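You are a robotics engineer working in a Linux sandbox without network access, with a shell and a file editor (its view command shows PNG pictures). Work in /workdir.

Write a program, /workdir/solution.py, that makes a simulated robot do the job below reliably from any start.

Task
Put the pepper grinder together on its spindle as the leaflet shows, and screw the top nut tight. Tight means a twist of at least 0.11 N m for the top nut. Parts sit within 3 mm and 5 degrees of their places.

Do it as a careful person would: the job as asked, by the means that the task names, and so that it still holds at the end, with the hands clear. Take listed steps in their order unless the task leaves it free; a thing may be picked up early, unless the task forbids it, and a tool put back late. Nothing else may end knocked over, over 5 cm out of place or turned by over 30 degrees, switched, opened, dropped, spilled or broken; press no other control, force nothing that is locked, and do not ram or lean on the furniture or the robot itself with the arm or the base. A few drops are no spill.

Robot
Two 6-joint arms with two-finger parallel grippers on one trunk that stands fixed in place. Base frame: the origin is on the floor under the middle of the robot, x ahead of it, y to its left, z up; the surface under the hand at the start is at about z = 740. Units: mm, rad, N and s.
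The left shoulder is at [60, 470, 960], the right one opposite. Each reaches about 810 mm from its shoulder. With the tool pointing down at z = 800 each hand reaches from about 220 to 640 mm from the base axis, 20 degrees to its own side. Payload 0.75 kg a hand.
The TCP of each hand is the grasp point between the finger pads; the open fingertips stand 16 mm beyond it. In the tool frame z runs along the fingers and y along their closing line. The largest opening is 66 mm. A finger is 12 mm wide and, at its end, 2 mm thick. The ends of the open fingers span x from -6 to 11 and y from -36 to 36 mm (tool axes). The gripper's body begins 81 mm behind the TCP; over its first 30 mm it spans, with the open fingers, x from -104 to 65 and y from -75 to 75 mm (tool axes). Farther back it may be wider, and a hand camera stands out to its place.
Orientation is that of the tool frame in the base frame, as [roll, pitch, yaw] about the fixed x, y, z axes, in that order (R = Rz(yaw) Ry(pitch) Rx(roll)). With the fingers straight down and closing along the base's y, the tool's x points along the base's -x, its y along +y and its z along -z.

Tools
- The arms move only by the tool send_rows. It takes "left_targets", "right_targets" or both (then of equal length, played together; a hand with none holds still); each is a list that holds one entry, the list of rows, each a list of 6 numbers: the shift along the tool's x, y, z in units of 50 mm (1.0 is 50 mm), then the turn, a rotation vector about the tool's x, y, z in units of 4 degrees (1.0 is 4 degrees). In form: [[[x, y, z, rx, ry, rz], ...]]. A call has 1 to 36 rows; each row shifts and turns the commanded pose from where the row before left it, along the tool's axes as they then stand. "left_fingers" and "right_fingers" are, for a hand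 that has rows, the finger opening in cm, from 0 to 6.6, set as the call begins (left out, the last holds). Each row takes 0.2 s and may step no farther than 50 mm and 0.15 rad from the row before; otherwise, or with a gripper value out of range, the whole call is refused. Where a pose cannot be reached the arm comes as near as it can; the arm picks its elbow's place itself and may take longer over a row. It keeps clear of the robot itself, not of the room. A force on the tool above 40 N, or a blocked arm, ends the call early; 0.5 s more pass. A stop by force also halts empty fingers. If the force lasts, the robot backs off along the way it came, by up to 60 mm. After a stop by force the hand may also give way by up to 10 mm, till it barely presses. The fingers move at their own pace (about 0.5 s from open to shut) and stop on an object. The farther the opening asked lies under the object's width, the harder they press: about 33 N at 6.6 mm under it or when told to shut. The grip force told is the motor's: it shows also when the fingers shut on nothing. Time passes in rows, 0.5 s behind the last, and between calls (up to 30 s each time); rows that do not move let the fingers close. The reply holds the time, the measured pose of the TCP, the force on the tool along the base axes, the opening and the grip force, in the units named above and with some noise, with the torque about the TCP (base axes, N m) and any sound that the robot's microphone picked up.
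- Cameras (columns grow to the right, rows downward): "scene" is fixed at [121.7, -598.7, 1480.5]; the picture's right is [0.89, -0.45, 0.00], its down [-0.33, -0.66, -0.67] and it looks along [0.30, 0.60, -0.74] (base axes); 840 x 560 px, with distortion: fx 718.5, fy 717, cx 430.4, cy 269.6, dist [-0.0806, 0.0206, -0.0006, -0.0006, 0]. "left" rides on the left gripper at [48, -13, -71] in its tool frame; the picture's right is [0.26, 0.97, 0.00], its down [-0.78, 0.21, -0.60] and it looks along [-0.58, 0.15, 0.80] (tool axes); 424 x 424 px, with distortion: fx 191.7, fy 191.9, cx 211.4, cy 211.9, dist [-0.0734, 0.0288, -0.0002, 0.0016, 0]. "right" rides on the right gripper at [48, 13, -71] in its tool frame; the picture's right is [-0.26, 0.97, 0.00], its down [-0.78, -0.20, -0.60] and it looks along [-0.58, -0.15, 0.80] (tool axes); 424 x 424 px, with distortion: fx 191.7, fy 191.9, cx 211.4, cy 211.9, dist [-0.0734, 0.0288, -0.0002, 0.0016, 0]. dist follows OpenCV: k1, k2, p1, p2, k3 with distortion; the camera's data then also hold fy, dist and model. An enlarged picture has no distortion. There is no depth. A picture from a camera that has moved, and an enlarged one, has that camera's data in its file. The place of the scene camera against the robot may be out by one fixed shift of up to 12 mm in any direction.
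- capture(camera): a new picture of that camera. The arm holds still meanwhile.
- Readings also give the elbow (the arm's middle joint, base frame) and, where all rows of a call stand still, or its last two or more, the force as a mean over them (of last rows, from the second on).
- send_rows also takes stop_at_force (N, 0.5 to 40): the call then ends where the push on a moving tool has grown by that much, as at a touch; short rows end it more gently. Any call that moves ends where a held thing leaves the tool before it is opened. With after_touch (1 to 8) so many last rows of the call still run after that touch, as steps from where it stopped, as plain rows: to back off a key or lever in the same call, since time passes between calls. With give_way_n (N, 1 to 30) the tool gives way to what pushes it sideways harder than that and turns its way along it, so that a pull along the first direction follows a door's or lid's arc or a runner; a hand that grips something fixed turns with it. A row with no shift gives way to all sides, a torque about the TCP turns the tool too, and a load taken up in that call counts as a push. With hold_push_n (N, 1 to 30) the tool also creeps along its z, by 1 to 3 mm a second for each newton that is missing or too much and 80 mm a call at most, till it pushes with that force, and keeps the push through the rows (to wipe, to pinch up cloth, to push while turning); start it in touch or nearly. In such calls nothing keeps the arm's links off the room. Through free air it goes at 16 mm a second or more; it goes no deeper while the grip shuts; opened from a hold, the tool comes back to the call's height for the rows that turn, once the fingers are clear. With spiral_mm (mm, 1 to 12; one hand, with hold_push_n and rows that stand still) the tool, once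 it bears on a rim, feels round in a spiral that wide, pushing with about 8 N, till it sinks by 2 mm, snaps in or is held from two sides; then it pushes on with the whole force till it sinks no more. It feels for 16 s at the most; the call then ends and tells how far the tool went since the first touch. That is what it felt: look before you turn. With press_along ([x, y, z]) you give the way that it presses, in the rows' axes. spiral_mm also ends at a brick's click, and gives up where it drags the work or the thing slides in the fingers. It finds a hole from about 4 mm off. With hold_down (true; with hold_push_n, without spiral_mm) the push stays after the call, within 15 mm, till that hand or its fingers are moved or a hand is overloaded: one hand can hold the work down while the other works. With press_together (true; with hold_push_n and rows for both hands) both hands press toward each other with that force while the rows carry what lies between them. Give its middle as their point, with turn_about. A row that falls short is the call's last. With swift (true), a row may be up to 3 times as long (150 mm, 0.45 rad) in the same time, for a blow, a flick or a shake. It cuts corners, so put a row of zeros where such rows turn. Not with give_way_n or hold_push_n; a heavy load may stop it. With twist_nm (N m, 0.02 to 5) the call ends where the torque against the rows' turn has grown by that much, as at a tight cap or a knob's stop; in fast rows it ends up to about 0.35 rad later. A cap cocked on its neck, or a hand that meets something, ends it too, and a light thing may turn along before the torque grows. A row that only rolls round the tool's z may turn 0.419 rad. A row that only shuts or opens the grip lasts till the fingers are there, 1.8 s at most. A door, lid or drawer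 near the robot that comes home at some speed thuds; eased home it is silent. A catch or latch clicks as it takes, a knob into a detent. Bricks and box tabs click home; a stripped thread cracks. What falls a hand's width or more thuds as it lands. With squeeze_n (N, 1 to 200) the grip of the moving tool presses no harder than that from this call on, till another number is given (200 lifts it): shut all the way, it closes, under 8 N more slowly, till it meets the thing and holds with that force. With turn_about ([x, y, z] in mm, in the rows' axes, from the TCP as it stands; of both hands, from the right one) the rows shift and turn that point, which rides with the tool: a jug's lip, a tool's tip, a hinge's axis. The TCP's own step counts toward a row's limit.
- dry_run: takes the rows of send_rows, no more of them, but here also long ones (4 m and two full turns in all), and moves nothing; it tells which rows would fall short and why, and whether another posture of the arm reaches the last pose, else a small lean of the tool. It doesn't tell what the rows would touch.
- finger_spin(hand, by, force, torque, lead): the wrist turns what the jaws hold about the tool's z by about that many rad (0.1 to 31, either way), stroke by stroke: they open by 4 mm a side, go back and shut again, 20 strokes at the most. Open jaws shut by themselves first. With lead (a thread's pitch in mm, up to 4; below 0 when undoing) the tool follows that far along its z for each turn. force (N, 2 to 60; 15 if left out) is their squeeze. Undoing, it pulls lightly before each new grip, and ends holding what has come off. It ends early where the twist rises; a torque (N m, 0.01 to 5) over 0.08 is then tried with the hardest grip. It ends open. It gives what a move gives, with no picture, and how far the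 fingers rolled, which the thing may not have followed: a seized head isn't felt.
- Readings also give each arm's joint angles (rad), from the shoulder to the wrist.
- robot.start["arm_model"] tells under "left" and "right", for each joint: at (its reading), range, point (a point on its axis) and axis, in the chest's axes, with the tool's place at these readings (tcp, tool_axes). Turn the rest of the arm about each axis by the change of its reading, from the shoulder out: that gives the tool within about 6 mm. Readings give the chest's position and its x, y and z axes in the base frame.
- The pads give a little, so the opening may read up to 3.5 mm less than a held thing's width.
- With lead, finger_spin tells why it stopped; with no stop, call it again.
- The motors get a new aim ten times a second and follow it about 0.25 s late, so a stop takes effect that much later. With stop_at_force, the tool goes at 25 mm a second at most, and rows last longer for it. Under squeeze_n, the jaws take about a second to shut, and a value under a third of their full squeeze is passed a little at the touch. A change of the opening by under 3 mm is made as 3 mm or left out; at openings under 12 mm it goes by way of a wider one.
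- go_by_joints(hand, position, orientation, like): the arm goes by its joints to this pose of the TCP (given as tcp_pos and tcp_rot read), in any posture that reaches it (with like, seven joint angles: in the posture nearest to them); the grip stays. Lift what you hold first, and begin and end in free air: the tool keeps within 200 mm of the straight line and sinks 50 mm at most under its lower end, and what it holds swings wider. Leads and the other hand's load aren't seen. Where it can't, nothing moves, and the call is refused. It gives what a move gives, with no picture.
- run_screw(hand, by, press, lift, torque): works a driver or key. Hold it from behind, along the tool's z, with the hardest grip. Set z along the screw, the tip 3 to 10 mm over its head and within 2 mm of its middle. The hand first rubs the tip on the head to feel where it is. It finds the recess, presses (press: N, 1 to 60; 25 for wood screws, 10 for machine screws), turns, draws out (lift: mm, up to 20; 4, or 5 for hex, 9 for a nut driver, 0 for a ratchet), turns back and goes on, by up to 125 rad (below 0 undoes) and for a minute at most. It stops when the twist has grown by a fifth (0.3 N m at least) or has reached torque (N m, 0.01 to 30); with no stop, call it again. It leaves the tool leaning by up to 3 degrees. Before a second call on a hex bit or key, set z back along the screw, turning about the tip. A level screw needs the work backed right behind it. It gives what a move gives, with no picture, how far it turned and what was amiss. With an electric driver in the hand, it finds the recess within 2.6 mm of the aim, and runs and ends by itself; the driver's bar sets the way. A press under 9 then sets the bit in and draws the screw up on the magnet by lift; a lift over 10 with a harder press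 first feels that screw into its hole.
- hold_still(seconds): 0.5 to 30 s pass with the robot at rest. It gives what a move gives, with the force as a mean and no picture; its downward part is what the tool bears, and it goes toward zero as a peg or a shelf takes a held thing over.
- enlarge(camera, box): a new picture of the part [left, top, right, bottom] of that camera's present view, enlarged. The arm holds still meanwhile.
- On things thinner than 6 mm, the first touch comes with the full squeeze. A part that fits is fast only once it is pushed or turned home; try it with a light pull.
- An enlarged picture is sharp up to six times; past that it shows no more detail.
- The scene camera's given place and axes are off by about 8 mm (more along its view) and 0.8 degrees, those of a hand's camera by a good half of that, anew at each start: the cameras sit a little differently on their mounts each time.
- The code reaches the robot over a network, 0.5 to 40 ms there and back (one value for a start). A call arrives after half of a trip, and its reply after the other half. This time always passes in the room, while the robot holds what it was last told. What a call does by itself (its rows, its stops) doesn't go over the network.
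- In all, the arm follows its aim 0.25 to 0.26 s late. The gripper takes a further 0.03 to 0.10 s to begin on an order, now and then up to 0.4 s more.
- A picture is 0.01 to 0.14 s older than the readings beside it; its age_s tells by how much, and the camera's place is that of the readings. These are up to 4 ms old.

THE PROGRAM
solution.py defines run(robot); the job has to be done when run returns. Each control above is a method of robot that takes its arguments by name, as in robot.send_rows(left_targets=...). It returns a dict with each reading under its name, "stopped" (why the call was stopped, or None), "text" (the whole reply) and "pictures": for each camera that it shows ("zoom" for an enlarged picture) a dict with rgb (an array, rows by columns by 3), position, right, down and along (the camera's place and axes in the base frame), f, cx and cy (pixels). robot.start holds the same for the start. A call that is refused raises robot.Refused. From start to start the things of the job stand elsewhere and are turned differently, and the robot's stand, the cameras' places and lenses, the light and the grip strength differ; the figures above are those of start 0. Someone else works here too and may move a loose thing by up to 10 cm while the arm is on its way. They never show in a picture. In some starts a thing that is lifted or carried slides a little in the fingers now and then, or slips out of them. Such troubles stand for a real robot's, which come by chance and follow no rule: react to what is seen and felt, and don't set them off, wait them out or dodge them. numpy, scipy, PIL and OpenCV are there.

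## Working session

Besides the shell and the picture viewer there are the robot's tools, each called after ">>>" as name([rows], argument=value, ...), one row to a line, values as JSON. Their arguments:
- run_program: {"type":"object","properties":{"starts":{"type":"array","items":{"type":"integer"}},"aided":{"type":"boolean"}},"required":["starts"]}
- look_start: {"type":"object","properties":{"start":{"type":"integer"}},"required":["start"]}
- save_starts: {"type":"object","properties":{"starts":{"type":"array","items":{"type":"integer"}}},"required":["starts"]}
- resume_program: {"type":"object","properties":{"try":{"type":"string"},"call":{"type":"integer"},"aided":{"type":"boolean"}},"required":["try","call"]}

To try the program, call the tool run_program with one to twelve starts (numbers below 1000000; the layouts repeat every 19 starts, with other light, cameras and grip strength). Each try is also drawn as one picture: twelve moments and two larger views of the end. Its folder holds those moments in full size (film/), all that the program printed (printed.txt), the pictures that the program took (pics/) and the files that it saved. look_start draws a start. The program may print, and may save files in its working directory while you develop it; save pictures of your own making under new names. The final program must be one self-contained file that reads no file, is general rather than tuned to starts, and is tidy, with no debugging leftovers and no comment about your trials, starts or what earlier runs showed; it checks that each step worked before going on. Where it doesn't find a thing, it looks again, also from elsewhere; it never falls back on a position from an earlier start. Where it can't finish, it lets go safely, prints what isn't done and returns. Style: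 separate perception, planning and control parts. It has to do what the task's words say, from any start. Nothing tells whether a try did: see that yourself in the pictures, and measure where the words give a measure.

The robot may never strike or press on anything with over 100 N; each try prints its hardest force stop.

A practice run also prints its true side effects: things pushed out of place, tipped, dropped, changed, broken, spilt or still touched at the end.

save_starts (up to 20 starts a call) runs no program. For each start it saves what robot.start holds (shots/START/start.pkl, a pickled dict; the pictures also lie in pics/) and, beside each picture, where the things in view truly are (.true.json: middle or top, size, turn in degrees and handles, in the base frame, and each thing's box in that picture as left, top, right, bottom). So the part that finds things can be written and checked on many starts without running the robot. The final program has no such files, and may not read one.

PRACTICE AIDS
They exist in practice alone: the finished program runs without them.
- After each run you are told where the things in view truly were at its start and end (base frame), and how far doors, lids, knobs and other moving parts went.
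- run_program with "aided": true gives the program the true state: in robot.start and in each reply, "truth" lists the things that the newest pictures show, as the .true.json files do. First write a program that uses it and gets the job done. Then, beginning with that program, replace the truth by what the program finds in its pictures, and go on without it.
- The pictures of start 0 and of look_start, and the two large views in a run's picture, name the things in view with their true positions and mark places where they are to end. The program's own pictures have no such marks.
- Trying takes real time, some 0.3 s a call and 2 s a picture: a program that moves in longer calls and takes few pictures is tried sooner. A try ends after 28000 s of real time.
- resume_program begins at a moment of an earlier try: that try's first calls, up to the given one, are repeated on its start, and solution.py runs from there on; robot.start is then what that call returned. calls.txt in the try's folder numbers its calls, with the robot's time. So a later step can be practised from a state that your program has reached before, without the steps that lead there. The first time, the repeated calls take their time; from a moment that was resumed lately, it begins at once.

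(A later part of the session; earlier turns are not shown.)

```bash
cd /workdir && ls && wc -l src/*.py && cat src/a_head.py && cat src/d_world.py
```

```text
dev
pics
runs
shots
solution.py
src
src_028
src_030
src_037
src_039
src_042
src_043
src_045
src_bak_025
start0
view
    93 src/a_head.py
    51 src/a_kin.py
   180 src/b_parts.py
   260 src/c_see.py
   430 src/d_world.py
   562 src/e_plan.py
   147 src/f_arm.py
   583 src/g_task.py
  2306 total
"""Put the pepper grinder together on its spindle and screw the top nut tight.

Units are mm, rad, N and s. A pose is a 4 x 4 matrix; unless said otherwise it is in the base frame.
"""
import contextlib
import copy
import itertools
from collections import namedtuple

import cv2
import numpy as np
from scipy.optimize import least_squares
from scipy.spatial.transform import Rotation

SIDES = {"left": 1.0, "right": -1.0}
UP = np.array([0.0, 0.0, 1.0])


class Failure(Exception):
    """The job cannot be finished."""


class Setback(Exception):
    """A step did not work out and is to be begun again."""


# ======================================================================================
# Geometry
# ======================================================================================

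def unit(v):
    v = np.asarray(v, float)
    return v / np.maximum(np.linalg.norm(v, axis=-1, keepdims=True), 1e-12)


def turn(vector):
    return Rotation.from_rotvec(vector).as_matrix()


def turn_vector(matrix):
    return Rotation.from_matrix(matrix).as_rotvec()


def angle_between(a, b):
    return np.arctan2(np.linalg.norm(np.cross(a, b), axis=-1), (a * b).sum(-1))


def turn_onto(a, b):
    """The smallest rotation that takes the direction a to b."""
    return turn(unit(np.cross(a, b)) * angle_between(a, b))


def pose(rotation=np.eye(3), position=np.zeros(3)):
    rotation, position = np.asarray(rotation, float), np.asarray(position, float)
    out = np.zeros(np.broadcast_shapes(rotation.shape[:-2], position.shape[:-1]) + (4, 4))
    out[..., :3, :3], out[..., :3, 3], out[..., 3, 3] = rotation, position, 1.0
    return out


def inverse(frame):
    back = np.swapaxes(frame[..., :3, :3], -1, -2)
    return pose(back, -(back @ frame[..., :3, 3:])[..., 0])


def transform(frame, points):
    return points @ frame[:3, :3].T + frame[:3, 3]


def placed(frames, points):
    """The points as each of these frames carries them."""
    return points @ frames[:, :3, :3].transpose(0, 2, 1) + frames[:, None, :3, 3]


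def shifted(frame, shift):
    return pose(frame[..., :3, :3], frame[..., :3, 3] + shift)


def between(start, end, shares):
    """Poses on the straight way from start to end."""
    shares = np.asarray(shares, float)[:, None]
    spin = turn_vector(start[:3, :3].T @ end[:3, :3])
    return pose(start[:3, :3] @ turn(shares * spin), start[:3, 3] + shares * (end[:3, 3] - start[:3, 3]))


def hand_turn(yaw, tilt):
    """Fingers down, closing level, leaning out by tilt toward the heading yaw."""
    yaw, tilt = np.broadcast_arrays(np.asarray(yaw, float), np.asarray(tilt, float))
    angles = np.stack([np.pi - tilt, yaw], -1)
    return Rotation.from_euler("yz", angles.reshape(-1, 2)).as_matrix().reshape(yaw.shape + (3, 3))


def reported_pose(reply, side):
    return pose(Rotation.from_euler("xyz", reply[side + "_tcp_rot"]).as_matrix(), reply[side + "_tcp_pos"])


# ======================================================================================
# Perception: where the arms, the cameras and the parts truly are
# ======================================================================================

# Scores of a fit: enough for a part that is expected there, what any patch may reach, clear, and beyond doubt.
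MIN_FIT, CHANCE_FIT, CLEAR_FIT, SURE_FIT = 0.3, 0.35, 0.5, 0.6
SEAT_TOLERANCE, SEAT_TILT = 3.8, 0.06

# A part seen in a picture. place is in the camera's frame; evidence grows with the length of edge that it explains.
Find = namedtuple("Find", "name place score evidence")
Sighting = namedtuple("Sighting", "side angles mark height point")


class ArmModel:
    """An arm's geometry with its errors: six joint offsets, and the camera's shift and turn on its mount."""

    SPREAD = np.r_[np.radians([1.5, 1.5, 1.5, 4, 3, 4]), 5, 5, 5, np.radians([0.4, 0.4, 0.4])]

    def __init__(self, start, side):
        self.kinematics = Kinematics(start["arm_model"][side], np.array(start["chest position"]))
        self.errors = np.zeros(12)
        self.seen_tcp = None
        self.pairs = []
        self.relate(reported_pose(start, side), Picture(start["pictures"][side]).reported)

    def relate(self, reading, camera):
        """Learn where the camera is said to sit, and the readings' small offset, from one more pair of these poses."""
        self.pairs.append((reading, camera))
        readings, cameras = np.swapaxes(self.pairs, 0, 1)
        design = np.vstack([np.c_[each[:3, :3], np.eye(3)] for each in readings] + [0.15 * np.eye(6)[3:]])
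        shifts = np.linalg.lstsq(design, np.append((cameras - readings)[:, :3, 3], np.zeros(3)), rcond=None)[0]
        rotation = Rotation.from_matrix((inverse(readings) @ cameras)[:, :3, :3]).mean().as_matrix()
        self.given_mount, self.reading_offset = pose(rotation, shifts[:3]), shifts[3:]

    @property
    def mount(self):
        return pose(turn(self.errors[9:]) @ self.given_mount[:3, :3], self.given_mount[:3, 3] + self.errors[6:9])

    def tcp_miss(self):
        return np.zeros(3) if self.seen_tcp is None else transform(self.mount, self.seen_tcp)

    def tool(self, motor_angles):
        return self.kinematics.tool(motor_angles + self.errors[:6])

    def motor_angles(self, tool):
        return self.kinematics.angles(tool) - self.errors[:6]


class View:
    """What a hand's camera sees from where the hand stands now. Places are in the base frame."""

    def __init__(self, robot, side, model, opening):
        self.robot, self.side, self.model, self.opening = robot, side, model, opening
        self.wide = Picture(robot.capture(camera=side)["pictures"][side])
        self.classes = colour_classes(self.wide)
        self.zooms = []

    @property
    def angles(self):
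        return self.model.kinematics.angles(self.wide.reported @ inverse(self.model.given_mount))

    @property
    def tool(self):
        return self.model.tool(self.angles)

    @property
    def camera(self):
        return self.tool @ self.model.mount

    def fingers(self, margin=0.02):
        return finger_shadow(self.model.mount, self.opening, margin)

    def zoom(self, points):
        """An enlarged picture of these points of the camera's frame."""
        pixels = np.clip(self.wide.project(points), 0, self.wide.size - 1)
        half = np.clip(np.ptp(pixels, axis=0).max() / 2 + 8, 35, self.wide.size.min() / 2 - 1)
        for size, picture in self.zooms:
            if size < 1.3 * half and picture.shows(picture.project(points), 12).all():
                return picture
        middle = np.clip((pixels.min(0) + pixels.max(0)) / 2, half, self.wide.size - 1 - half)
        box = [int(edge) for edge in (*(middle - half), *(middle + half))]
        self.zooms.append((half, Picture(self.robot.enlarge(camera=self.side, box=box)["pictures"]["zoom"])))
        return self.zooms[-1][1]

    def locate(self, solid, place, reach, others=(), depth=2.0, tilt=0.004):
        """Fit a solid that lies within reach of this place. others are the (solid, place) that may hide it."""
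        hidden = self.hidden_by(others)
        place = inverse(self.camera) @ place
        if reach > 3:
            place = self.level(slide(self.wide, solid, place, hidden, reach).place, place, solid)
        seen = outline(self.wide, solid, place, hidden).points
        if len(seen) < 8:
            return Fit(self.camera @ place, 0.0)
        fit = fit_closely(self.zoom(seen), solid, place, hidden, depth, tilt)
        return Fit(self.camera @ fit.place, fit.score)

    def level(self, place, before, solid):
        """Move a place that is seen from above along the line of sight to the height that it had before."""
        middle, old = (transform(each, solid.middle) for each in (place, before))
        up = self.camera[2, :3]
        if unit(middle) @ up > -0.35:
            return place
        return shifted(place, middle * np.clip((old - middle) @ up / (middle @ up), -0.1, 0.1))

    def leeway(self, place, tilt):
        """How far a part at this place may be turned about the camera's axes: by tilt, but far more if it lies."""
        up = self.camera[2, :3]
        return 0.03 * np.eye(3) + 0.2 * np.outer(up, up) if lying(place) else tilt

    def hidden_by(self, others):
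        """A test for the points of the camera's frame that the fingers or these (solid, place) hide."""
        fingers = self.fingers()
        frames = [(solid, inverse(place) @ self.camera) for solid, place in others]
        return lambda points: np.any([fingers(points)] + [solid.hides(transform(frame, points), frame[:3, 3])
                                                          for solid, frame in frames], 0)

    def locate_among(self, solid, guesses, others=(), plausible=lambda place: True):
        """Fit a solid that is most likely at the first of these places, but may be at any."""
        fit = self.locate(solid, guesses[0], 2, others, tilt=0.02)
        if fit.score > SURE_FIT:
            return fit
        hidden, to_camera = self.hidden_by(others), inverse(self.camera)
        starts = [slide(self.wide, solid, to_camera @ guess, hidden, 3) for guess in guesses[1:]]
        rough = [refine(self.wide, solid, start.place, hidden, 2.0, 0.05) for start in starts]
        places = [self.camera @ each.place for each in sorted(rough, key=lambda each: -each.score)]
        close = [self.locate(solid, place, 2, others, tilt=0.05) for place in list(filter(plausible, places))[:3]]
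        return max([fit] + [each for each in close if each.score > fit.score + 0.05], key=lambda each: each.score)

    def locate_held(self, name, hold):
        """Fit a part between the pads, where it may have slid down and swung. The place is in the tool frame."""
        pad, down, to_tool = pad_point(name), -self.tool[2, :3] * [1, 0, 1], inverse(self.tool)
        holds = [pose(turn([0, swing, 0]), pad + drop * down) @ shifted(hold, -pad)
                 for swing in np.arange(-0.5, 0.55, 0.1) for drop in np.arange(0, 22, 3.5)]
        fit = self.locate_among(shape(name), self.tool @ np.array([hold, *holds]),
                                plausible=lambda place: abs(grip_point(name, to_tool @ place)[1]) < 2.5)
        return Fit(to_tool @ fit.place, fit.score)

    def locate_threaded(self, name, seat, others):
        """Fit a part that is on the spindle: on its seat, or hanging anywhere over it."""
        rises = np.arange(0, SPINDLE_TOP - PARTS[name].seat, 4.0)
        fit = self.locate(SOLIDS[name], seat, 4, others)
        guesses, play = [fit.place] + [shifted(seat, rise * UP) for rise in rises], 6
        if name == "barrel":
            guesses, play = guesses + perches(seat), BARREL_PLAY
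        return self.locate_among(SOLIDS[name], guesses, others, lambda place: off_axis(place, seat) < play)

    def search(self, wanted, doubt, where, known=()):
        """The parts that are seen on the table, as Finds, but for the known (solid, place).

        wanted lists (name, poses in which it may rest). doubt is the share by which the camera's aim and
        distances may be out. where is a test for the spots that count.
        """
        hidden, finds = self.fingers(0.02 + doubt / 2), []
        for name, poses in wanted:
            solid = shape(name)
            for colour, place in self.rough_fits(name, poses, doubt, where, known):
                zoom, depth = self.zoom(transform(place, solid.shell())), doubt * np.linalg.norm(place[:3, 3])
                fit = fit_closely(zoom, solid, place, hidden, depth / 2, self.leeway(self.camera @ place, doubt / 2), 3)
                evidence = (fit.score - CHANCE_FIT) * outline(zoom, solid, fit.place, hidden).weights.sum()
                finds.append(Find(name, fit.place, fit.score * np.sqrt(colour), evidence))
        self.zooms, self.wide.fields = [], {}
        finds = thin_out(finds, lambda a, b: a.name == b.name and overlap(a, b), lambda find: find.evidence)
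        return thin_out([find for find in finds if find.score > CHANCE_FIT], overlap)

    def rough_fits(self, name, poses, doubt, where, known):
        """The likeliest places of a part in the whole picture, each with how well the colours agree."""
        solid, camera, hidden = shape(name), self.camera, self.fingers(0.02 + doubt / 2)
        patches = []
        for rest in poses[::len(poses) // 8 + 1]:
            patches += colour_matches(self.wide, self.classes, camera, solid, PARTS[name].colours, rest, hidden, where,
                                      4 + len(known))
        for other, place in known:
            middle = transform(place, other.middle)
            patches = [patch for patch in patches if np.hypot(*(patch.middle - middle)[:2]) > other.radius]
        patches = thin_out(patches, lambda a, b: np.linalg.norm(a.middle - b.middle) < solid.radius + 5)
        reach = 3 + 0.3 * solid.radius + 0.2 * solid.height * lying(poses[0])
        scales = [1.0] if lying(poses[0]) else 1 + doubt * np.linspace(-2, 2, 5)
        fits = []
        for patch in patches[:4 if lying(poses[0]) else 5]:
            places = [inverse(camera) @ shifted(rest, patch.middle - transform(rest, solid.middle)) for rest in poses]
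            starts = [slide(self.wide, solid, place, hidden, reach, scales) for place in places]
            for start in thin_out(starts, lambda a, b: a.place[:3, 2] @ b.place[:3, 2] > 0.9)[:3]:
                depth = doubt * np.linalg.norm(start.place[:3, 3])
                fit = refine(self.wide, solid, start.place, hidden, depth, self.leeway(poses[0], doubt))
                if patch.score * fit.score > 0.36:
                    fits.append((patch.score, fit.place))
        return fits


def thin_out(entries, clash, merit=lambda entry: entry.score):
    """The entries, the best first, without those that clash with a better one."""
    kept = []
    for entry in sorted(entries, key=merit, reverse=True):
        if not any(clash(entry, other) for other in kept):
            kept.append(entry)
    return kept


def overlap(*finds):
    """Whether two finds lie in line with each other from the camera."""
    middles = [transform(find.place, shape(find.name).middle) for find in finds]
    sizes = [shape(find.name).radius / np.linalg.norm(find.place[:3, 3]) for find in finds]
    return angle_between(*middles) < 0.8 * max(sizes)


class Calibration:
    """Finds both arms' errors from sightings of marks: parts that stand still on the table."""

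    def __init__(self, start):
        self.models = {side: ArmModel(start, side) for side in SIDES}
        self.marks, self.sightings = [], []

    def add_mark(self, position):
        self.marks.append(np.array(position[:2]))
        return len(self.marks) - 1

    def add(self, view, mark, place, height):
        """Note that the point at this height on the axis of place (in the camera's frame) stands over the mark."""
        self.sightings.append(Sighting(view.side, view.angles, mark, height, transform(place, height * UP)))

    def misses(self, marks):
        """By how many standard deviations each sighting is out, in the camera's frame."""
        sides, angles, index, heights, seen = (np.array(column) for column in zip(*self.sightings))
        points = np.c_[marks[index], TABLE_Z + heights, np.ones(len(index))]
        expected = np.zeros_like(seen)
        for side, model in self.models.items():
            own = sides == side
            expected[own] = (inverse(model.tool(angles[own]) @ model.mount) @ points[own, :, None])[:, :3, 0]
        ranges = np.linalg.norm(expected, axis=1, keepdims=True)
        across = (unit(expected) - unit(seen)) * ranges / (0.2 + 0.001 * ranges)
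        along = (ranges - np.linalg.norm(seen, axis=1, keepdims=True)) / (1.0 + 0.02 * ranges)
        return np.c_[across, along]

    def solve(self, tolerances=(1.5,)):
        """Fit errors and marks; sightings that are out by much more than the tolerance count for little."""
        def unpack(values):
            for model, errors in zip(self.models.values(), values[:24].reshape(2, 12)):
                model.errors = errors * ArmModel.SPREAD
            return values[24:].reshape(-1, 2)

        def residuals(values, weights):
            sightings = self.misses(unpack(values)) * weights
            fingers = [model.tcp_miss() / 0.2 for model in self.models.values()]
            return np.r_[sightings.ravel(), np.ravel(fingers), values[:24], (values[24:] - before) / 100]

        before = np.ravel(self.marks)
        values = np.r_[np.ravel([model.errors / ArmModel.SPREAD for model in self.models.values()]), before]
        for tolerance in np.repeat(tolerances, 2):
            out = np.linalg.norm(self.misses(unpack(values)), axis=1, keepdims=True)
            weights = 1.5 / tolerance / np.sqrt(1 + (out / tolerance) ** 2)
            values = least_squares(residuals, values, args=(weights,), max_nfev=4, method="trf", x_scale="jac").x
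        self.marks = list(unpack(values))


class World:
    """What is known of the table: the parts' places, what is on the spindle and where the leaflets begin."""

    def __init__(self, start):
        self.calibration = Calibration(start)
        self.places, self.marks, self.stack = {}, {}, []
        self.last_seen = {}
        self.area, self.wall = None, None
        self.ring_shift = np.zeros(3)

    def bodies(self, *leave_out):
        """(solid, place) of all that stands on the table."""
        loose = [(SOLIDS[name], place) for name, place in self.places.items() if name not in leave_out]
        fitted = [name for name in self.stack if name not in leave_out and "foot" in self.places]
        return loose + [(SOLIDS[name], self.seat(name)) for name in fitted]

    def seat(self, name):
        return shifted(self.places["foot"], PARTS[name].seat * UP)

    def landmark(self):
        """The part by which the grinder is best seen from above."""
        return [name for name in ["foot"] + self.stack if is_broad(name)][-1]

    def survey(self, looks):
        """Calibrate both arms and place the parts, from (view, what was found in it) of many looks."""
        finds = [(view, find.name, find) for view, found in looks for find in found]
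        self.choose(finds, 45.0)
        self.calibration.solve((60, 20, 6, 1.5))
        for side, model in self.calibration.models.items():
            own = [view for view, _ in looks if view.side == side]
            model.seen_tcp = find_tcp([view.wide for view in own], model.mount, own[0].opening)
        self.calibration.solve()
        self.choose(finds, 5.0)
        self.calibration.solve()
        self.places = {name: standing(self.calibration.marks[mark]) for name, mark in self.marks.items()}
        corners = np.vstack([transform(place, solid.shell()) for solid, place in self.bodies()])[:, :2]
        self.area = np.array([corners.min(0), corners.max(0)])
        self.wall = self.find_wall([view for view, _ in looks])

    def choose(self, finds, radius):
        """Give each name the spot on which most finds of it agree within radius."""
        calibration = self.calibration
        calibration.marks, calibration.sightings, self.marks = [], [], {}
        names, scores = np.array([name for _, name, _ in finds]), np.array([fit.score for _, _, fit in finds])
        spots = np.array([on_table(view.camera, transform(fit.place, mark_height(name) * UP), mark_height(name))
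                          for view, name, fit in finds])
        near = np.linalg.norm(spots[:, None] - spots, axis=-1) < radius
        agree = near & (names[:, None] == names)
        taken = np.zeros(len(finds), bool)
        for best in np.argsort(-(agree @ scores)):
            name = str(names[best])
            if name not in self.marks and not taken[best] and (agree[best].sum() > 1 or scores[best] > SURE_FIT):
                self.marks[name] = calibration.add_mark(spots[agree[best]].mean(0))
                taken |= np.linalg.norm(spots - spots[best], axis=1) < 12
                for view, _, fit in (finds[i] for i in np.flatnonzero(agree[best])):
                    calibration.add(view, self.marks[name], fit.place, mark_height(name))

    def find_wall(self, views):
        """The x at which the bare wood ends behind the parts."""
        (_, right), (far, left) = self.area
        xs = far + np.arange(0, 250, 3.0)
        points = np.stack(np.broadcast_arrays(xs[:, None], np.arange(right, left, 10.0), TABLE_Z), -1)
        wood, seen = np.zeros((2,) + points.shape[:2])
        for view in views:
            local = transform(inverse(view.camera), points.reshape(-1, 3))
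            pixels = view.wide.project(local)
            shown = view.wide.shows(pixels) & (unit(local)[:, 2] > 0.6) & ~view.fingers(0.05)(local)
            seen += shown.reshape(seen.shape)
            wood += (shown & (view.wide.at(view.classes, pixels) <= SHADE)).reshape(seen.shape)
        ended = (wood < 0.4 * seen).mean(1) > 0.3
        return xs[ended.argmax()] - 3 if ended.any() else xs[-1]

    def grid(self, gap, border=0.0):
        """Spots this far apart all over the area in which the parts stood, but for a border."""
        (near, right), (far, left) = self.area + [[border], [-border]]
        return np.stack(np.meshgrid(np.arange(near, far, gap), np.arange(right, left, gap)), -1).reshape(-1, 2)

    def inset(self, points):
        """How far these points lie inside the stretch of table that is known to be free; it may end just beyond."""
        (near, right), (_, left) = self.area
        x, y = points[..., 0], points[..., 1]
        return np.min([x - near, self.wall - x, y - right, left - y], 0)

    def forget(self, name):
        """Note that a part is no longer at its place."""
        self.last_seen[name] = self.places.pop(name)[:2, 3]

    def next_part(self):
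        """The part that goes onto the spindle next; None when all are on."""
        return next((name for name in list(PARTS)[1:] if name not in self.stack), None)

    def movable(self, name):
        """Whether a loose part can be carried; the foot cannot once the barrel covers its spindle."""
        return name != "foot" or "barrel" not in self.stack

    def missing(self):
        return [name for name in PARTS if name not in self.places and name not in self.stack]

    def take_in(self, name, place):
        """Note where a part is seen on the spindle. It counts as fitted on its seat, the nut on its way there."""
        askew = name == "barrel" and angle_between(place[:3, 2], UP) > SEAT_TILT
        if name == "nut" or (place[2, 3] - self.seat(name)[2, 3] < SEAT_TOLERANCE and not askew):
            self.stack.append(name)
        else:
            self.places[name] = place

    def candidates(self, view, name):
        """Where the view shows a part that is missing, and none of the other missing ones fits better."""
        mark = self.landmark() if name == "foot" else name
        lift = PARTS[mark].seat if name == "foot" else 0
        wanted = [(each, rests(each, lean)) for each in self.missing() if each != name for lean in PARTS[each].leans]
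        wanted += [(mark, [shifted(rest, lift * UP) for rest in rests(name, lean)]) for lean in PARTS[name].leans]
        finds = [find for find in view.search(wanted, 0.015, self.within_reach, self.bodies()) if find.name == mark]
        return [Fit(put_to_rest(mark, view.camera, find.place, lift), find.score) for find in finds]

    def within_reach(self, points):
        """Which points lie where a part may have been put or have rolled to."""
        return (points[:, 0] > self.area[0, 0] - 80) & (points[:, 0] < self.wall + 30) & (np.abs(points[:, 1]) < 700)

    def gone(self, view):
        """The parts at whose places the view shows bare wood."""
        names = []
        for name, place in self.places.items():
            solid = shape(name)
            points = transform(inverse(view.camera) @ place, 0.3 * solid.middle + 0.7 * solid.shell(count=8))
            pixels = view.wide.project(points)
            shown = view.wide.shows(pixels) & (unit(points)[:, 2] > 0.6) & ~view.fingers(0.05)(points)
            if shown.all() and (view.wide.at(view.classes, pixels) == WOOD).mean() > 0.8:
                names.append(name)
        return names


def perches(seat):
    """The places in which the barrel may hang askew: on the foot's step, the ring burr or the bush."""
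    ledges = [(0, PARTS["ring"].seat), (0, RING_TOP), (5, RING_TOP), (10, RING_TOP), (14, BUSH_TOP)]
    places = []
    for heading, lean, (out, top) in itertools.product(np.arange(12) * np.pi / 6, (0.05, 0.12), ledges):
        way, rise = turn(heading * UP)[:, 0], top - PARTS["barrel"].seat - 20 * lean
        places.append(pose(turn(lean * np.cross(UP, way)), seat[:3, 3] + out * way + rise * UP))
    return places


def mark_height(name):
    return shape(name).height


def off_axis(place, foot):
    return np.linalg.norm(place[:2, 3] - foot[:2, 3])


def on_table(camera, point, height):
    """x and y at which the ray to a point of the camera's frame is at this height over the table."""
    ray = camera[:3, :3] @ point
    return (camera[:3, 3] + ray * (TABLE_Z + height - camera[2, 3]) / ray[2])[:2]


def same_place(name, a, b):
    along = a[:3, 2] @ b[:3, 2]
    apart = np.linalg.norm(transform(a, shape(name).middle) - transform(b, shape(name).middle))
    return apart < 6 and (abs(along) if name in REVERSIBLE else along) > 0.95


def put_to_rest(name, camera, place, lift):
    """The resting place nearest to this one of the camera's frame, for a part that is seen lift over the table."""
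    solid, seen = shape(name), camera @ place
    lean = min(np.radians(PARTS[name].leans), key=lambda lean: abs(np.cos(lean) - seen[2, 2]))
    height = transform(resting(solid, lean), solid.middle)[2] - TABLE_Z + lift
    return resting(solid, lean, heading_of(seen), on_table(camera, transform(place, solid.middle), height))


def crossing(sights):
    """The point that best fits these (eye, point): sharply across each line of sight, loosely along it."""
    weights = [np.eye(3) - 0.99 * np.outer(unit(point - eye), unit(point - eye)) for eye, point in sights]
    return np.linalg.solve(sum(weights), sum(weight @ point for weight, (_, point) in zip(weights, sights)))
```

```bash
cd /workdir && sed -n 1,420p src/g_task.py
```

```text
# ======================================================================================
# The job
# ======================================================================================

# x, y (to the hand's own side), z, yaw (likewise) and tilt in degrees
SURVEY = [(340, 330, 1030, 0, 15), (420, 300, 1035, -90, 5), (420, 200, 1035, -150, 0), (390, 0, 1030, -50, 20),
          (380, 100, 1030, -10, 28), (320, 90, 1030, 0, 0), (340, 80, 1030, 70, 0), (330, 150, 970, -20, 35)]
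FAR_LOOK = (300, 480, 1050, 60, 0)
PARKING = (280, 450, 1050, 0, 0)
FREE_STEP, LOADED_STEP = 45.0, 28.0
MAX_SETBACKS = 25
ENTRY_OFFSETS = [(0, 0, 0), (0, 0, 0), (0.7, 0, 0), (-0.7, 0, 0), (0, 0.7, 0), (0, -0.7, 0)]
TIP_AGREEMENT = 3.0
START_PUSH = FEELING_PUSH = 5.0
TIGHT_TWIST = 0.195
LOOSE_GAP, ENGAGED_GAP, SEATED_GAP = 6.0, 4.8, 1.5


def station(side, x, y, z, yaw, tilt):
    sign = SIDES[side]
    return pose(hand_turn(sign * np.radians(yaw), np.radians(tilt)), [x, sign * y, z])


class Job:
    def __init__(self, robot):
        self.robot = robot
        self.world = World(robot.start)
        self.planner = Planner(self.world)
        self.arms = {side: Arm(robot, side, model) for side, model in self.world.calibration.models.items()}
        self.working = None
        self.foot_placed = self.tight = False

    def run(self):
        self.survey()
        setbacks = 0
        while not self.tight:
            try:
                self.recover()
                self.next_step()
            except Setback as setback:
                print(f"Setback: {setback}")
                setbacks += 1
                if setbacks > MAX_SETBACKS:
                    raise Failure("too much went wrong") from setback
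                if self.working:
                    self.planner.shun(self.working.side, self.working.aim)

    def next_step(self):
        self.planner.least_room = FAIR_ROOM
        name = self.world.next_part() if self.foot_placed else "foot"
        if name is None:
            self.tighten()
        elif not upright(self.world.places[name]):
            self.stand_up(name)
        elif name == "foot":
            self.place_foot()
        else:
            self.fit(name)

    def recover(self):
        """Get back to empty hands and a known place for each part."""
        carriers = [arm for arm in self.arms.values() if arm.part]
        for arm in carriers:
            self.check_grip(arm)
        for name in self.world.missing():
            if all(name != arm.part for arm in carriers):
                self.find(name)
        for arm in carriers:
            self.put_back(arm)

    def finish(self):
        """Leave the hands empty and clear of the work."""
        troubles = Setback, Failure, self.robot.Refused
        for arm in self.arms.values():
            if arm.part and arm.part not in self.world.stack:
                with contextlib.suppress(*troubles):
                    self.put_back(arm)
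            if arm.part:
                self.let_go(arm, 20)
        with contextlib.suppress(*troubles):
            self.rise()
            self.use(None)

    def undone(self):
        steps = [f"fit the {PARTS[name].title}" for name in list(PARTS)[1:] if name not in self.world.stack]
        return steps + ["tighten the top nut"] * (not self.tight)

    # ---- moving about and looking

    def use(self, side):
        """Park the arm that has worked unless it is this one, and give this one."""
        if self.working and self.working.side != side:
            self.go(self.working, station(self.working.side, *PARKING))
        self.working = self.arms.get(side)
        return self.working

    def go(self, arm, goal, width=None):
        plan, step = (self.planner.carrying_route, LOADED_STEP) if arm.part else (self.planner.route, FREE_STEP)
        tools = plan(arm.side, arm.aim, goal, max(arm.opening, width or 0), step, arm.load)
        if tools is None:
            self.planner.shun(arm.side, goal)
            self.rise()
            raise Setback(f"the {arm.side} hand has no clear way")
        if not arm.travel(tools, width):
            raise Setback(f"the {arm.side} hand was stopped on its way")

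    def rise(self):
        """Take the working hand and its load above all that may stand on the table."""
        arm = self.working
        if arm:
            hang = -(arm.load @ arm.aim[2, :3]).min(initial=0)
            arm.travel(self.planner.way_up(arm.side, arm.aim, SEARCH_HEIGHT + hang, arm.opening, arm.load))

    def survey(self):
        looks = []
        for arm in self.arms.values():
            x, y, _ = arm.aim[:3, 3]
            arm.straight(pose(arm.aim[:3, :3], [min(x, 300), y + 30 * SIDES[arm.side], 1045]), FREE_STEP)
            arm.travel(self.planner.leg(arm.side, arm.aim, station(arm.side, *PARKING), FREE_STEP), FULL_OPENING)
        for side, arm in self.arms.items():
            for where in SURVEY:
                arm.travel(self.planner.leg(side, arm.aim, station(side, *where), FREE_STEP))
                view = arm.view()
                arm.model.relate(reported_pose(arm.reply, side), view.wide.reported)
                looks.append((view, view.search([(name, rests(name, 0)) for name in PARTS], 0.06, within_work_area)))
            arm.straight(shifted(arm.aim, 70 * UP), FREE_STEP)
            arm.travel(self.planner.leg(side, arm.aim, station(side, *PARKING), FREE_STEP))
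        self.world.survey(looks)

    def find(self, name):
        """Look for a part, first round where it was last seen, then all over the table."""
        world = self.world
        spot = world.last_seen.get(name, world.area.mean(0))
        sides = [side for side, arm in sorted(self.arms.items(), key=lambda item: item[1] is not self.working)
                 if not arm.part]
        stops = [(side, tool) for side in sides for tool in self.planner.lookouts(side, spot)]
        stops += [(side, station(side, *where)) for side in sides[::-1] for where in SURVEY + [FAR_LOOK]]
        fits, eyes, closer_looks = [], [], 6
        while stops:
            side, tool = stops.pop(0)
            eye = transform(tool, self.arms[side].model.mount[:3, 3])
            if any(np.linalg.norm(eye - other) < 30 for other in eyes):
                continue
            eyes.append(eye)
            self.rise()
            arm = self.use(side)
            self.go(arm, tool, FULL_OPENING)
            view = arm.view()
            unsure = []
            for fit in world.candidates(view, name):
                agreeing = [other for other in fits if same_place(name, other.place, fit.place)]
                if fit.score + sum(other.score for other in agreeing) > (SURE_FIT if upright(fit.place) else 1.0):
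                    world.places[name] = fit.place
                    self.foot_placed &= name != "foot"
                    return
                if not agreeing:
                    unsure.append(fit.place[:2, 3])
                fits.append(fit)
            if unsure and closer_looks:
                closer_looks -= 1
                stops[:0] = [(side, tool) for tool in self.planner.lookouts(side, unsure[0])]
            if name == world.next_part() and "foot" in world.places and self.sight_threaded(view, name):
                return
        raise Failure(f"the {PARTS[name].title} was not found")

    def look_at(self, view, name):
        """Where the loose part stands exactly."""
        world = self.world
        place = world.places[name]
        fit = view.locate(shape(name), place, 8, world.bodies(name), tilt=view.leeway(place, 0.004))
        if fit.score < MIN_FIT:
            world.forget(name)
            raise Setback(f"the {PARTS[name].title} is not where it was")
        world.places[name] = fit.place
        for other in world.gone(view):
            if view.locate(shape(other), world.places[other], 5, world.bodies(other)).score < MIN_FIT:
                world.forget(other)
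                raise Setback(f"the {PARTS[other].title} is not where it was")
        return fit.place

    # ---- picking up and putting down

    def pick(self, name, grasp):
        world, arm = self.world, self.use(grasp.side)
        self.go(arm, over(grasp.tool, hover_height(name)), open_width(name))
        arm.correct(1.0)
        expected, place = world.places[name], self.look_at(arm.view(), name)
        world.forget(name)
        self.take(arm, name, place, turn_onto(expected[:3, 2], place[:3, 2]) @ grasp.tool[:3, :3])
        self.lift_off(arm)
        arm.straight(shifted(arm.aim, 40 * UP), 8)
        self.measure_hold(arm, arm.view())
        if upright(place) and grip_point(name, arm.hold)[2] > PARTS[name].pad + PARTS[name].play:
            raise Setback(f"the {PARTS[name].title} has slid down in the fingers")
        return arm

    def take(self, arm, name, place, rotation):
        """Come down on a part that has just been seen at this place, and grip it."""
        goal = grip_poses(name, place, rotation)
        arm.straight(over(goal, 8), 12)
        arm.correct(1.0)
        if arm.settle(goal, pad_point(name), 14, 0.7 if name == "nut" else 1.0):
            arm.fingers(0)
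            if grips(arm.opening, name):
                arm.part, arm.hold = name, between_pads(name, inverse(arm.tool) @ place)
                return
            arm.fingers(open_width(name))
        arm.straight(over(goal, hover_height(name)), 20)
        raise Setback(f"the fingers did not get hold of the {PARTS[name].title}")

    def check_grip(self, arm):
        if not grips(arm.opening, arm.part):
            name, arm.part = arm.part, None
            self.world.last_seen[name] = arm.tool[:2, 3]
            raise Setback(f"the {PARTS[name].title} slipped out of the fingers")

    def measure_hold(self, arm, view):
        """Find how the part sits in the fingers."""
        self.check_grip(arm)
        fit = view.locate_held(arm.part, arm.hold)
        if fit.score < MIN_FIT:
            raise Setback(f"the {PARTS[arm.part].title} is not seen in the fingers")
        arm.hold = fit.place

    def place_foot(self):
        """Stand the foot where both hands can work on it."""
        move = self.world.movable("foot") and self.planner.placing_foot()
        if move:
            self.carry(*move)
        self.foot_placed = True

    def stand_up(self, name):
        """Stand a fallen part up, which may take more than one grip."""
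        for _ in range(8):
            grasp, self.world.places[name] = self.planner.righting(name)
            if np.isinf(grasp.cost):
                self.make_room(name)
            else:
                self.put_back(self.pick(name, grasp))
            if upright(self.world.places[name]):
                return
        raise Failure(f"the {PARTS[name].title} could not be stood up")

    def make_room(self, name):
        """Move something out of the way of a part that no hand can take, or else put up with less room."""
        move = self.planner.making_room(name)
        if move:
            self.carry(*move)
        elif self.planner.least_room > SCANT_ROOM:
            self.planner.least_room = SCANT_ROOM
        else:
            raise Failure(f"the {PARTS[name].title} is where no hand can take it")

    def carry(self, name, spot, grasp):
        arm = self.pick(name, grasp)
        grasp = self.planner.on_table(arm.side, name, arm.hold, spot, self.world.bodies())
        if np.isinf(grasp.cost):
            raise Setback(f"the {PARTS[name].title} cannot be put there with this grip")
        self.set_down(arm, grasp.tool)

    def put_back(self, arm):
        self.lift_off(arm)
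        spots = self.planner.resting_spots(arm.part, self.world.last_seen[arm.part])
        grasp = self.planner.putting_down(arm.side, arm.part, arm.hold, spots)
        if np.isinf(grasp.cost):
            raise Failure(f"there is no room to put the {PARTS[arm.part].title} down")
        self.set_down(self.use(arm.side), grasp.tool)

    def set_down(self, arm, tool):
        """Let go of the held part about at this pose of the hand, and see how it has come to rest."""
        name, place = arm.part, tool @ arm.hold
        self.go(arm, shifted(tool, 40 * UP))
        arm.correct(1.0)
        self.measure_hold(arm, arm.view())
        goal = holding_pose(arm.hold, tool[:3, :3], place)
        arm.straight(shifted(goal, 10 * UP), 10)
        arm.correct(1.0)
        arm.settle(shifted(goal, 3 * UP), arm.hold[:3, 3], 12, 2.0)
        arm.straight(shifted(goal, -2 * UP), 2)
        self.world.places[name] = standing(arm.bottom)
        self.let_go(arm, hover_height(name) + 10)
        if place[2, 2] > 0.999:
            self.look_at(arm.view(), name)
        else:
            self.world.forget(name)
            self.find(name)

    def let_go(self, arm, rise):
        arm.fingers(open_width(arm.part))
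        arm.part = None
        arm.straight(shifted(arm.aim, rise * UP), 15)

    # ---- threading parts onto the spindle

    def fit(self, name):
        """Fetch a part, thread it onto the spindle and see that it has gone down to its seat."""
        world = self.world
        arm = self.fetch(name)
        grasp = self.planner.on_spindle(arm.side, name, arm.hold, world.places["foot"],
                                        world.bodies("foot", *world.stack))
        if np.isinf(grasp.cost):
            raise Setback(f"the {PARTS[name].title} cannot be threaded with this grip")
        rotation = grasp.tool[:3, :3]
        self.thread(arm, rotation)
        if name == "nut":
            self.stroke(arm, LOOSE_GAP, True)
        elif name == "barrel":
            self.pass_ring(arm, rotation)
        else:
            self.lower(arm, rotation, self.planner.stop_height(arm.side, name, arm.hold))
            if arm.bottom[2] > TABLE_Z + captive_height(name):
                raise Setback(f"the {PARTS[name].title} has stuck at the spindle's tip")
        world.last_seen[name] = world.places["foot"][:2, 3]
        self.let_go(arm, TABLE_Z + SPINDLE_TOP + 50 - arm.aim[2, 3])
        if not self.sight_threaded(arm.view(), name):
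            raise Setback(f"the {PARTS[name].title} is not seen on the spindle")
        if name not in world.stack:
            raise Setback(f"the {PARTS[name].title} hangs over its seat")

    def sight_threaded(self, view, name):
        """Note where a part is on the spindle, which may have been dragged a little. False if it is not seen there."""
        world = self.world
        fit = view.locate_threaded(name, world.seat(name), world.bodies("foot"))
        if fit.score < SURE_FIT:
            marks = [name] * is_broad(name) + [world.landmark()]
            if any(self.sight_grinder(view, (), mark, 25, CLEAR_FIT) for mark in marks):
                fit = view.locate_threaded(name, world.seat(name), world.bodies("foot"))
        if fit.score > CLEAR_FIT:
            world.take_in(name, fit.place)
        return fit.score > CLEAR_FIT

    def fetch(self, name):
        """Pick a part up with a grip that suits the spindle, if need be by way of a better spot."""
        for _ in range(6):
            grasp = self.planner.next_grasp(name, self.world.places[name])
            if np.isfinite(grasp.cost):
                break
            move = self.planner.relaying(name)
            if move:
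                self.carry(*move)
            else:
                self.make_room(name)
        else:
            raise Failure(f"no hand can bring the {PARTS[name].title} to the spindle")
        arm = self.pick(name, grasp)
        if name == "nut" and not on_wrist_axis(arm.hold):
            raise Setback("the top nut sits askew in the fingers")
        return arm

    def thread(self, arm, rotation):
        for offset in ENTRY_OFFSETS:
            if self.enter(arm, rotation, self.sight_tip(arm, rotation) + rotation @ offset * [1, 1, 0]):
                return
            self.lift(arm, SPINDLE_TOP + 25)
        raise Setback(f"the {PARTS[arm.part].title} did not go onto the spindle")

    def sight_grinder(self, view, load, mark=None, reach=10, enough=MIN_FIT):
        """Bring the grinder's place up to date from one of its parts. False if that is not seen."""
        world = self.world
        mark = mark or world.landmark()
        others = [*load, *world.bodies(mark, "foot"), (SPINDLE_ROD, world.places["foot"])]
        fit = view.locate(shape(mark), world.seat(mark), reach, others)
        if fit.score > enough:
            world.places["foot"] = pose(position=fit.place[:3, 3] - PARTS[mark].seat * UP)
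        return fit.score > enough

    def sight_ring(self, view, load):
        """Note how far the ring burr, which has some play, sits off the middle of the foot that was just seen."""
        world = self.world
        others = [*load, *world.bodies("ring", "foot"), (SPINDLE_ROD, world.places["foot"])]
        fit = view.locate(SOLIDS["ring"], world.seat("ring"), 3, others, depth=0.3)
        if fit.score > 0.45:
            world.ring_shift = (fit.place - world.seat("ring"))[:3, 3] * [1, 1, 0]

    def sight_tip(self, arm, rotation):
        """Where the spindle's tip is, from two looks at it that agree."""
        world, eyes, sights = self.world, [], []
        for _ in range(5):
            on_tip = upright_pose(arm.hold, rotation, world.places["foot"][:3, 3] + SPINDLE_TOP * UP)
            self.go(arm, self.planner.tip_look(arm.side, arm.part, arm.hold, on_tip, eyes))
            view = arm.view()
            eyes.append(view.camera[:3, 3])
            end = self.sight_spindle(arm, view)
            if end.score > CLEAR_FIT:
                point = transform(end.place, SPINDLE_TOP * UP)
                agreeing = [sight for sight in sights if np.linalg.norm(sight[1] - point) < TIP_AGREEMENT]
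                sights.append((eyes[-1], point))
                if agreeing:
                    tip = crossing(agreeing + sights[-1:])
                    world.places["foot"] = standing(tip)
                    return tip
        raise Setback("the spindle's tip is not seen clearly")

    def sight_spindle(self, arm, view):
        """Fit the spindle's end, once the held part and the grinder have been found in the view."""
        world, name = self.world, arm.part
        self.measure_hold(arm, view)
        if name == "nut" and not on_wrist_axis(arm.hold, 1.5):
            raise Setback("the top nut sits askew in the fingers")
        load = [(SOLIDS[name], view.tool @ arm.hold)]
        seen = self.sight_grinder(view, load)
        if seen and name == "barrel":
            self.sight_ring(view, load)
        end = view.locate(SPINDLE_END, world.places["foot"], 4, load + world.bodies("foot"), depth=1.0)
        if end.score < MIN_FIT and not seen:
            world.forget("foot")
            raise Setback("the foot is not where it was")
        return end

    def enter(self, arm, rotation, tip):
        """Set the held part over the tip and push it on a little way. False if it does not go on."""
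        def over_tip(height):
            return upright_pose(arm.hold, rotation, tip + height * UP)

        arm.follow([over_tip(height) for height in (25, 25, 25, 18, 12, 10)])
        arm.correct(1.0)
        for _ in range(3):
            bottom = arm.hold[:3, 3]
```

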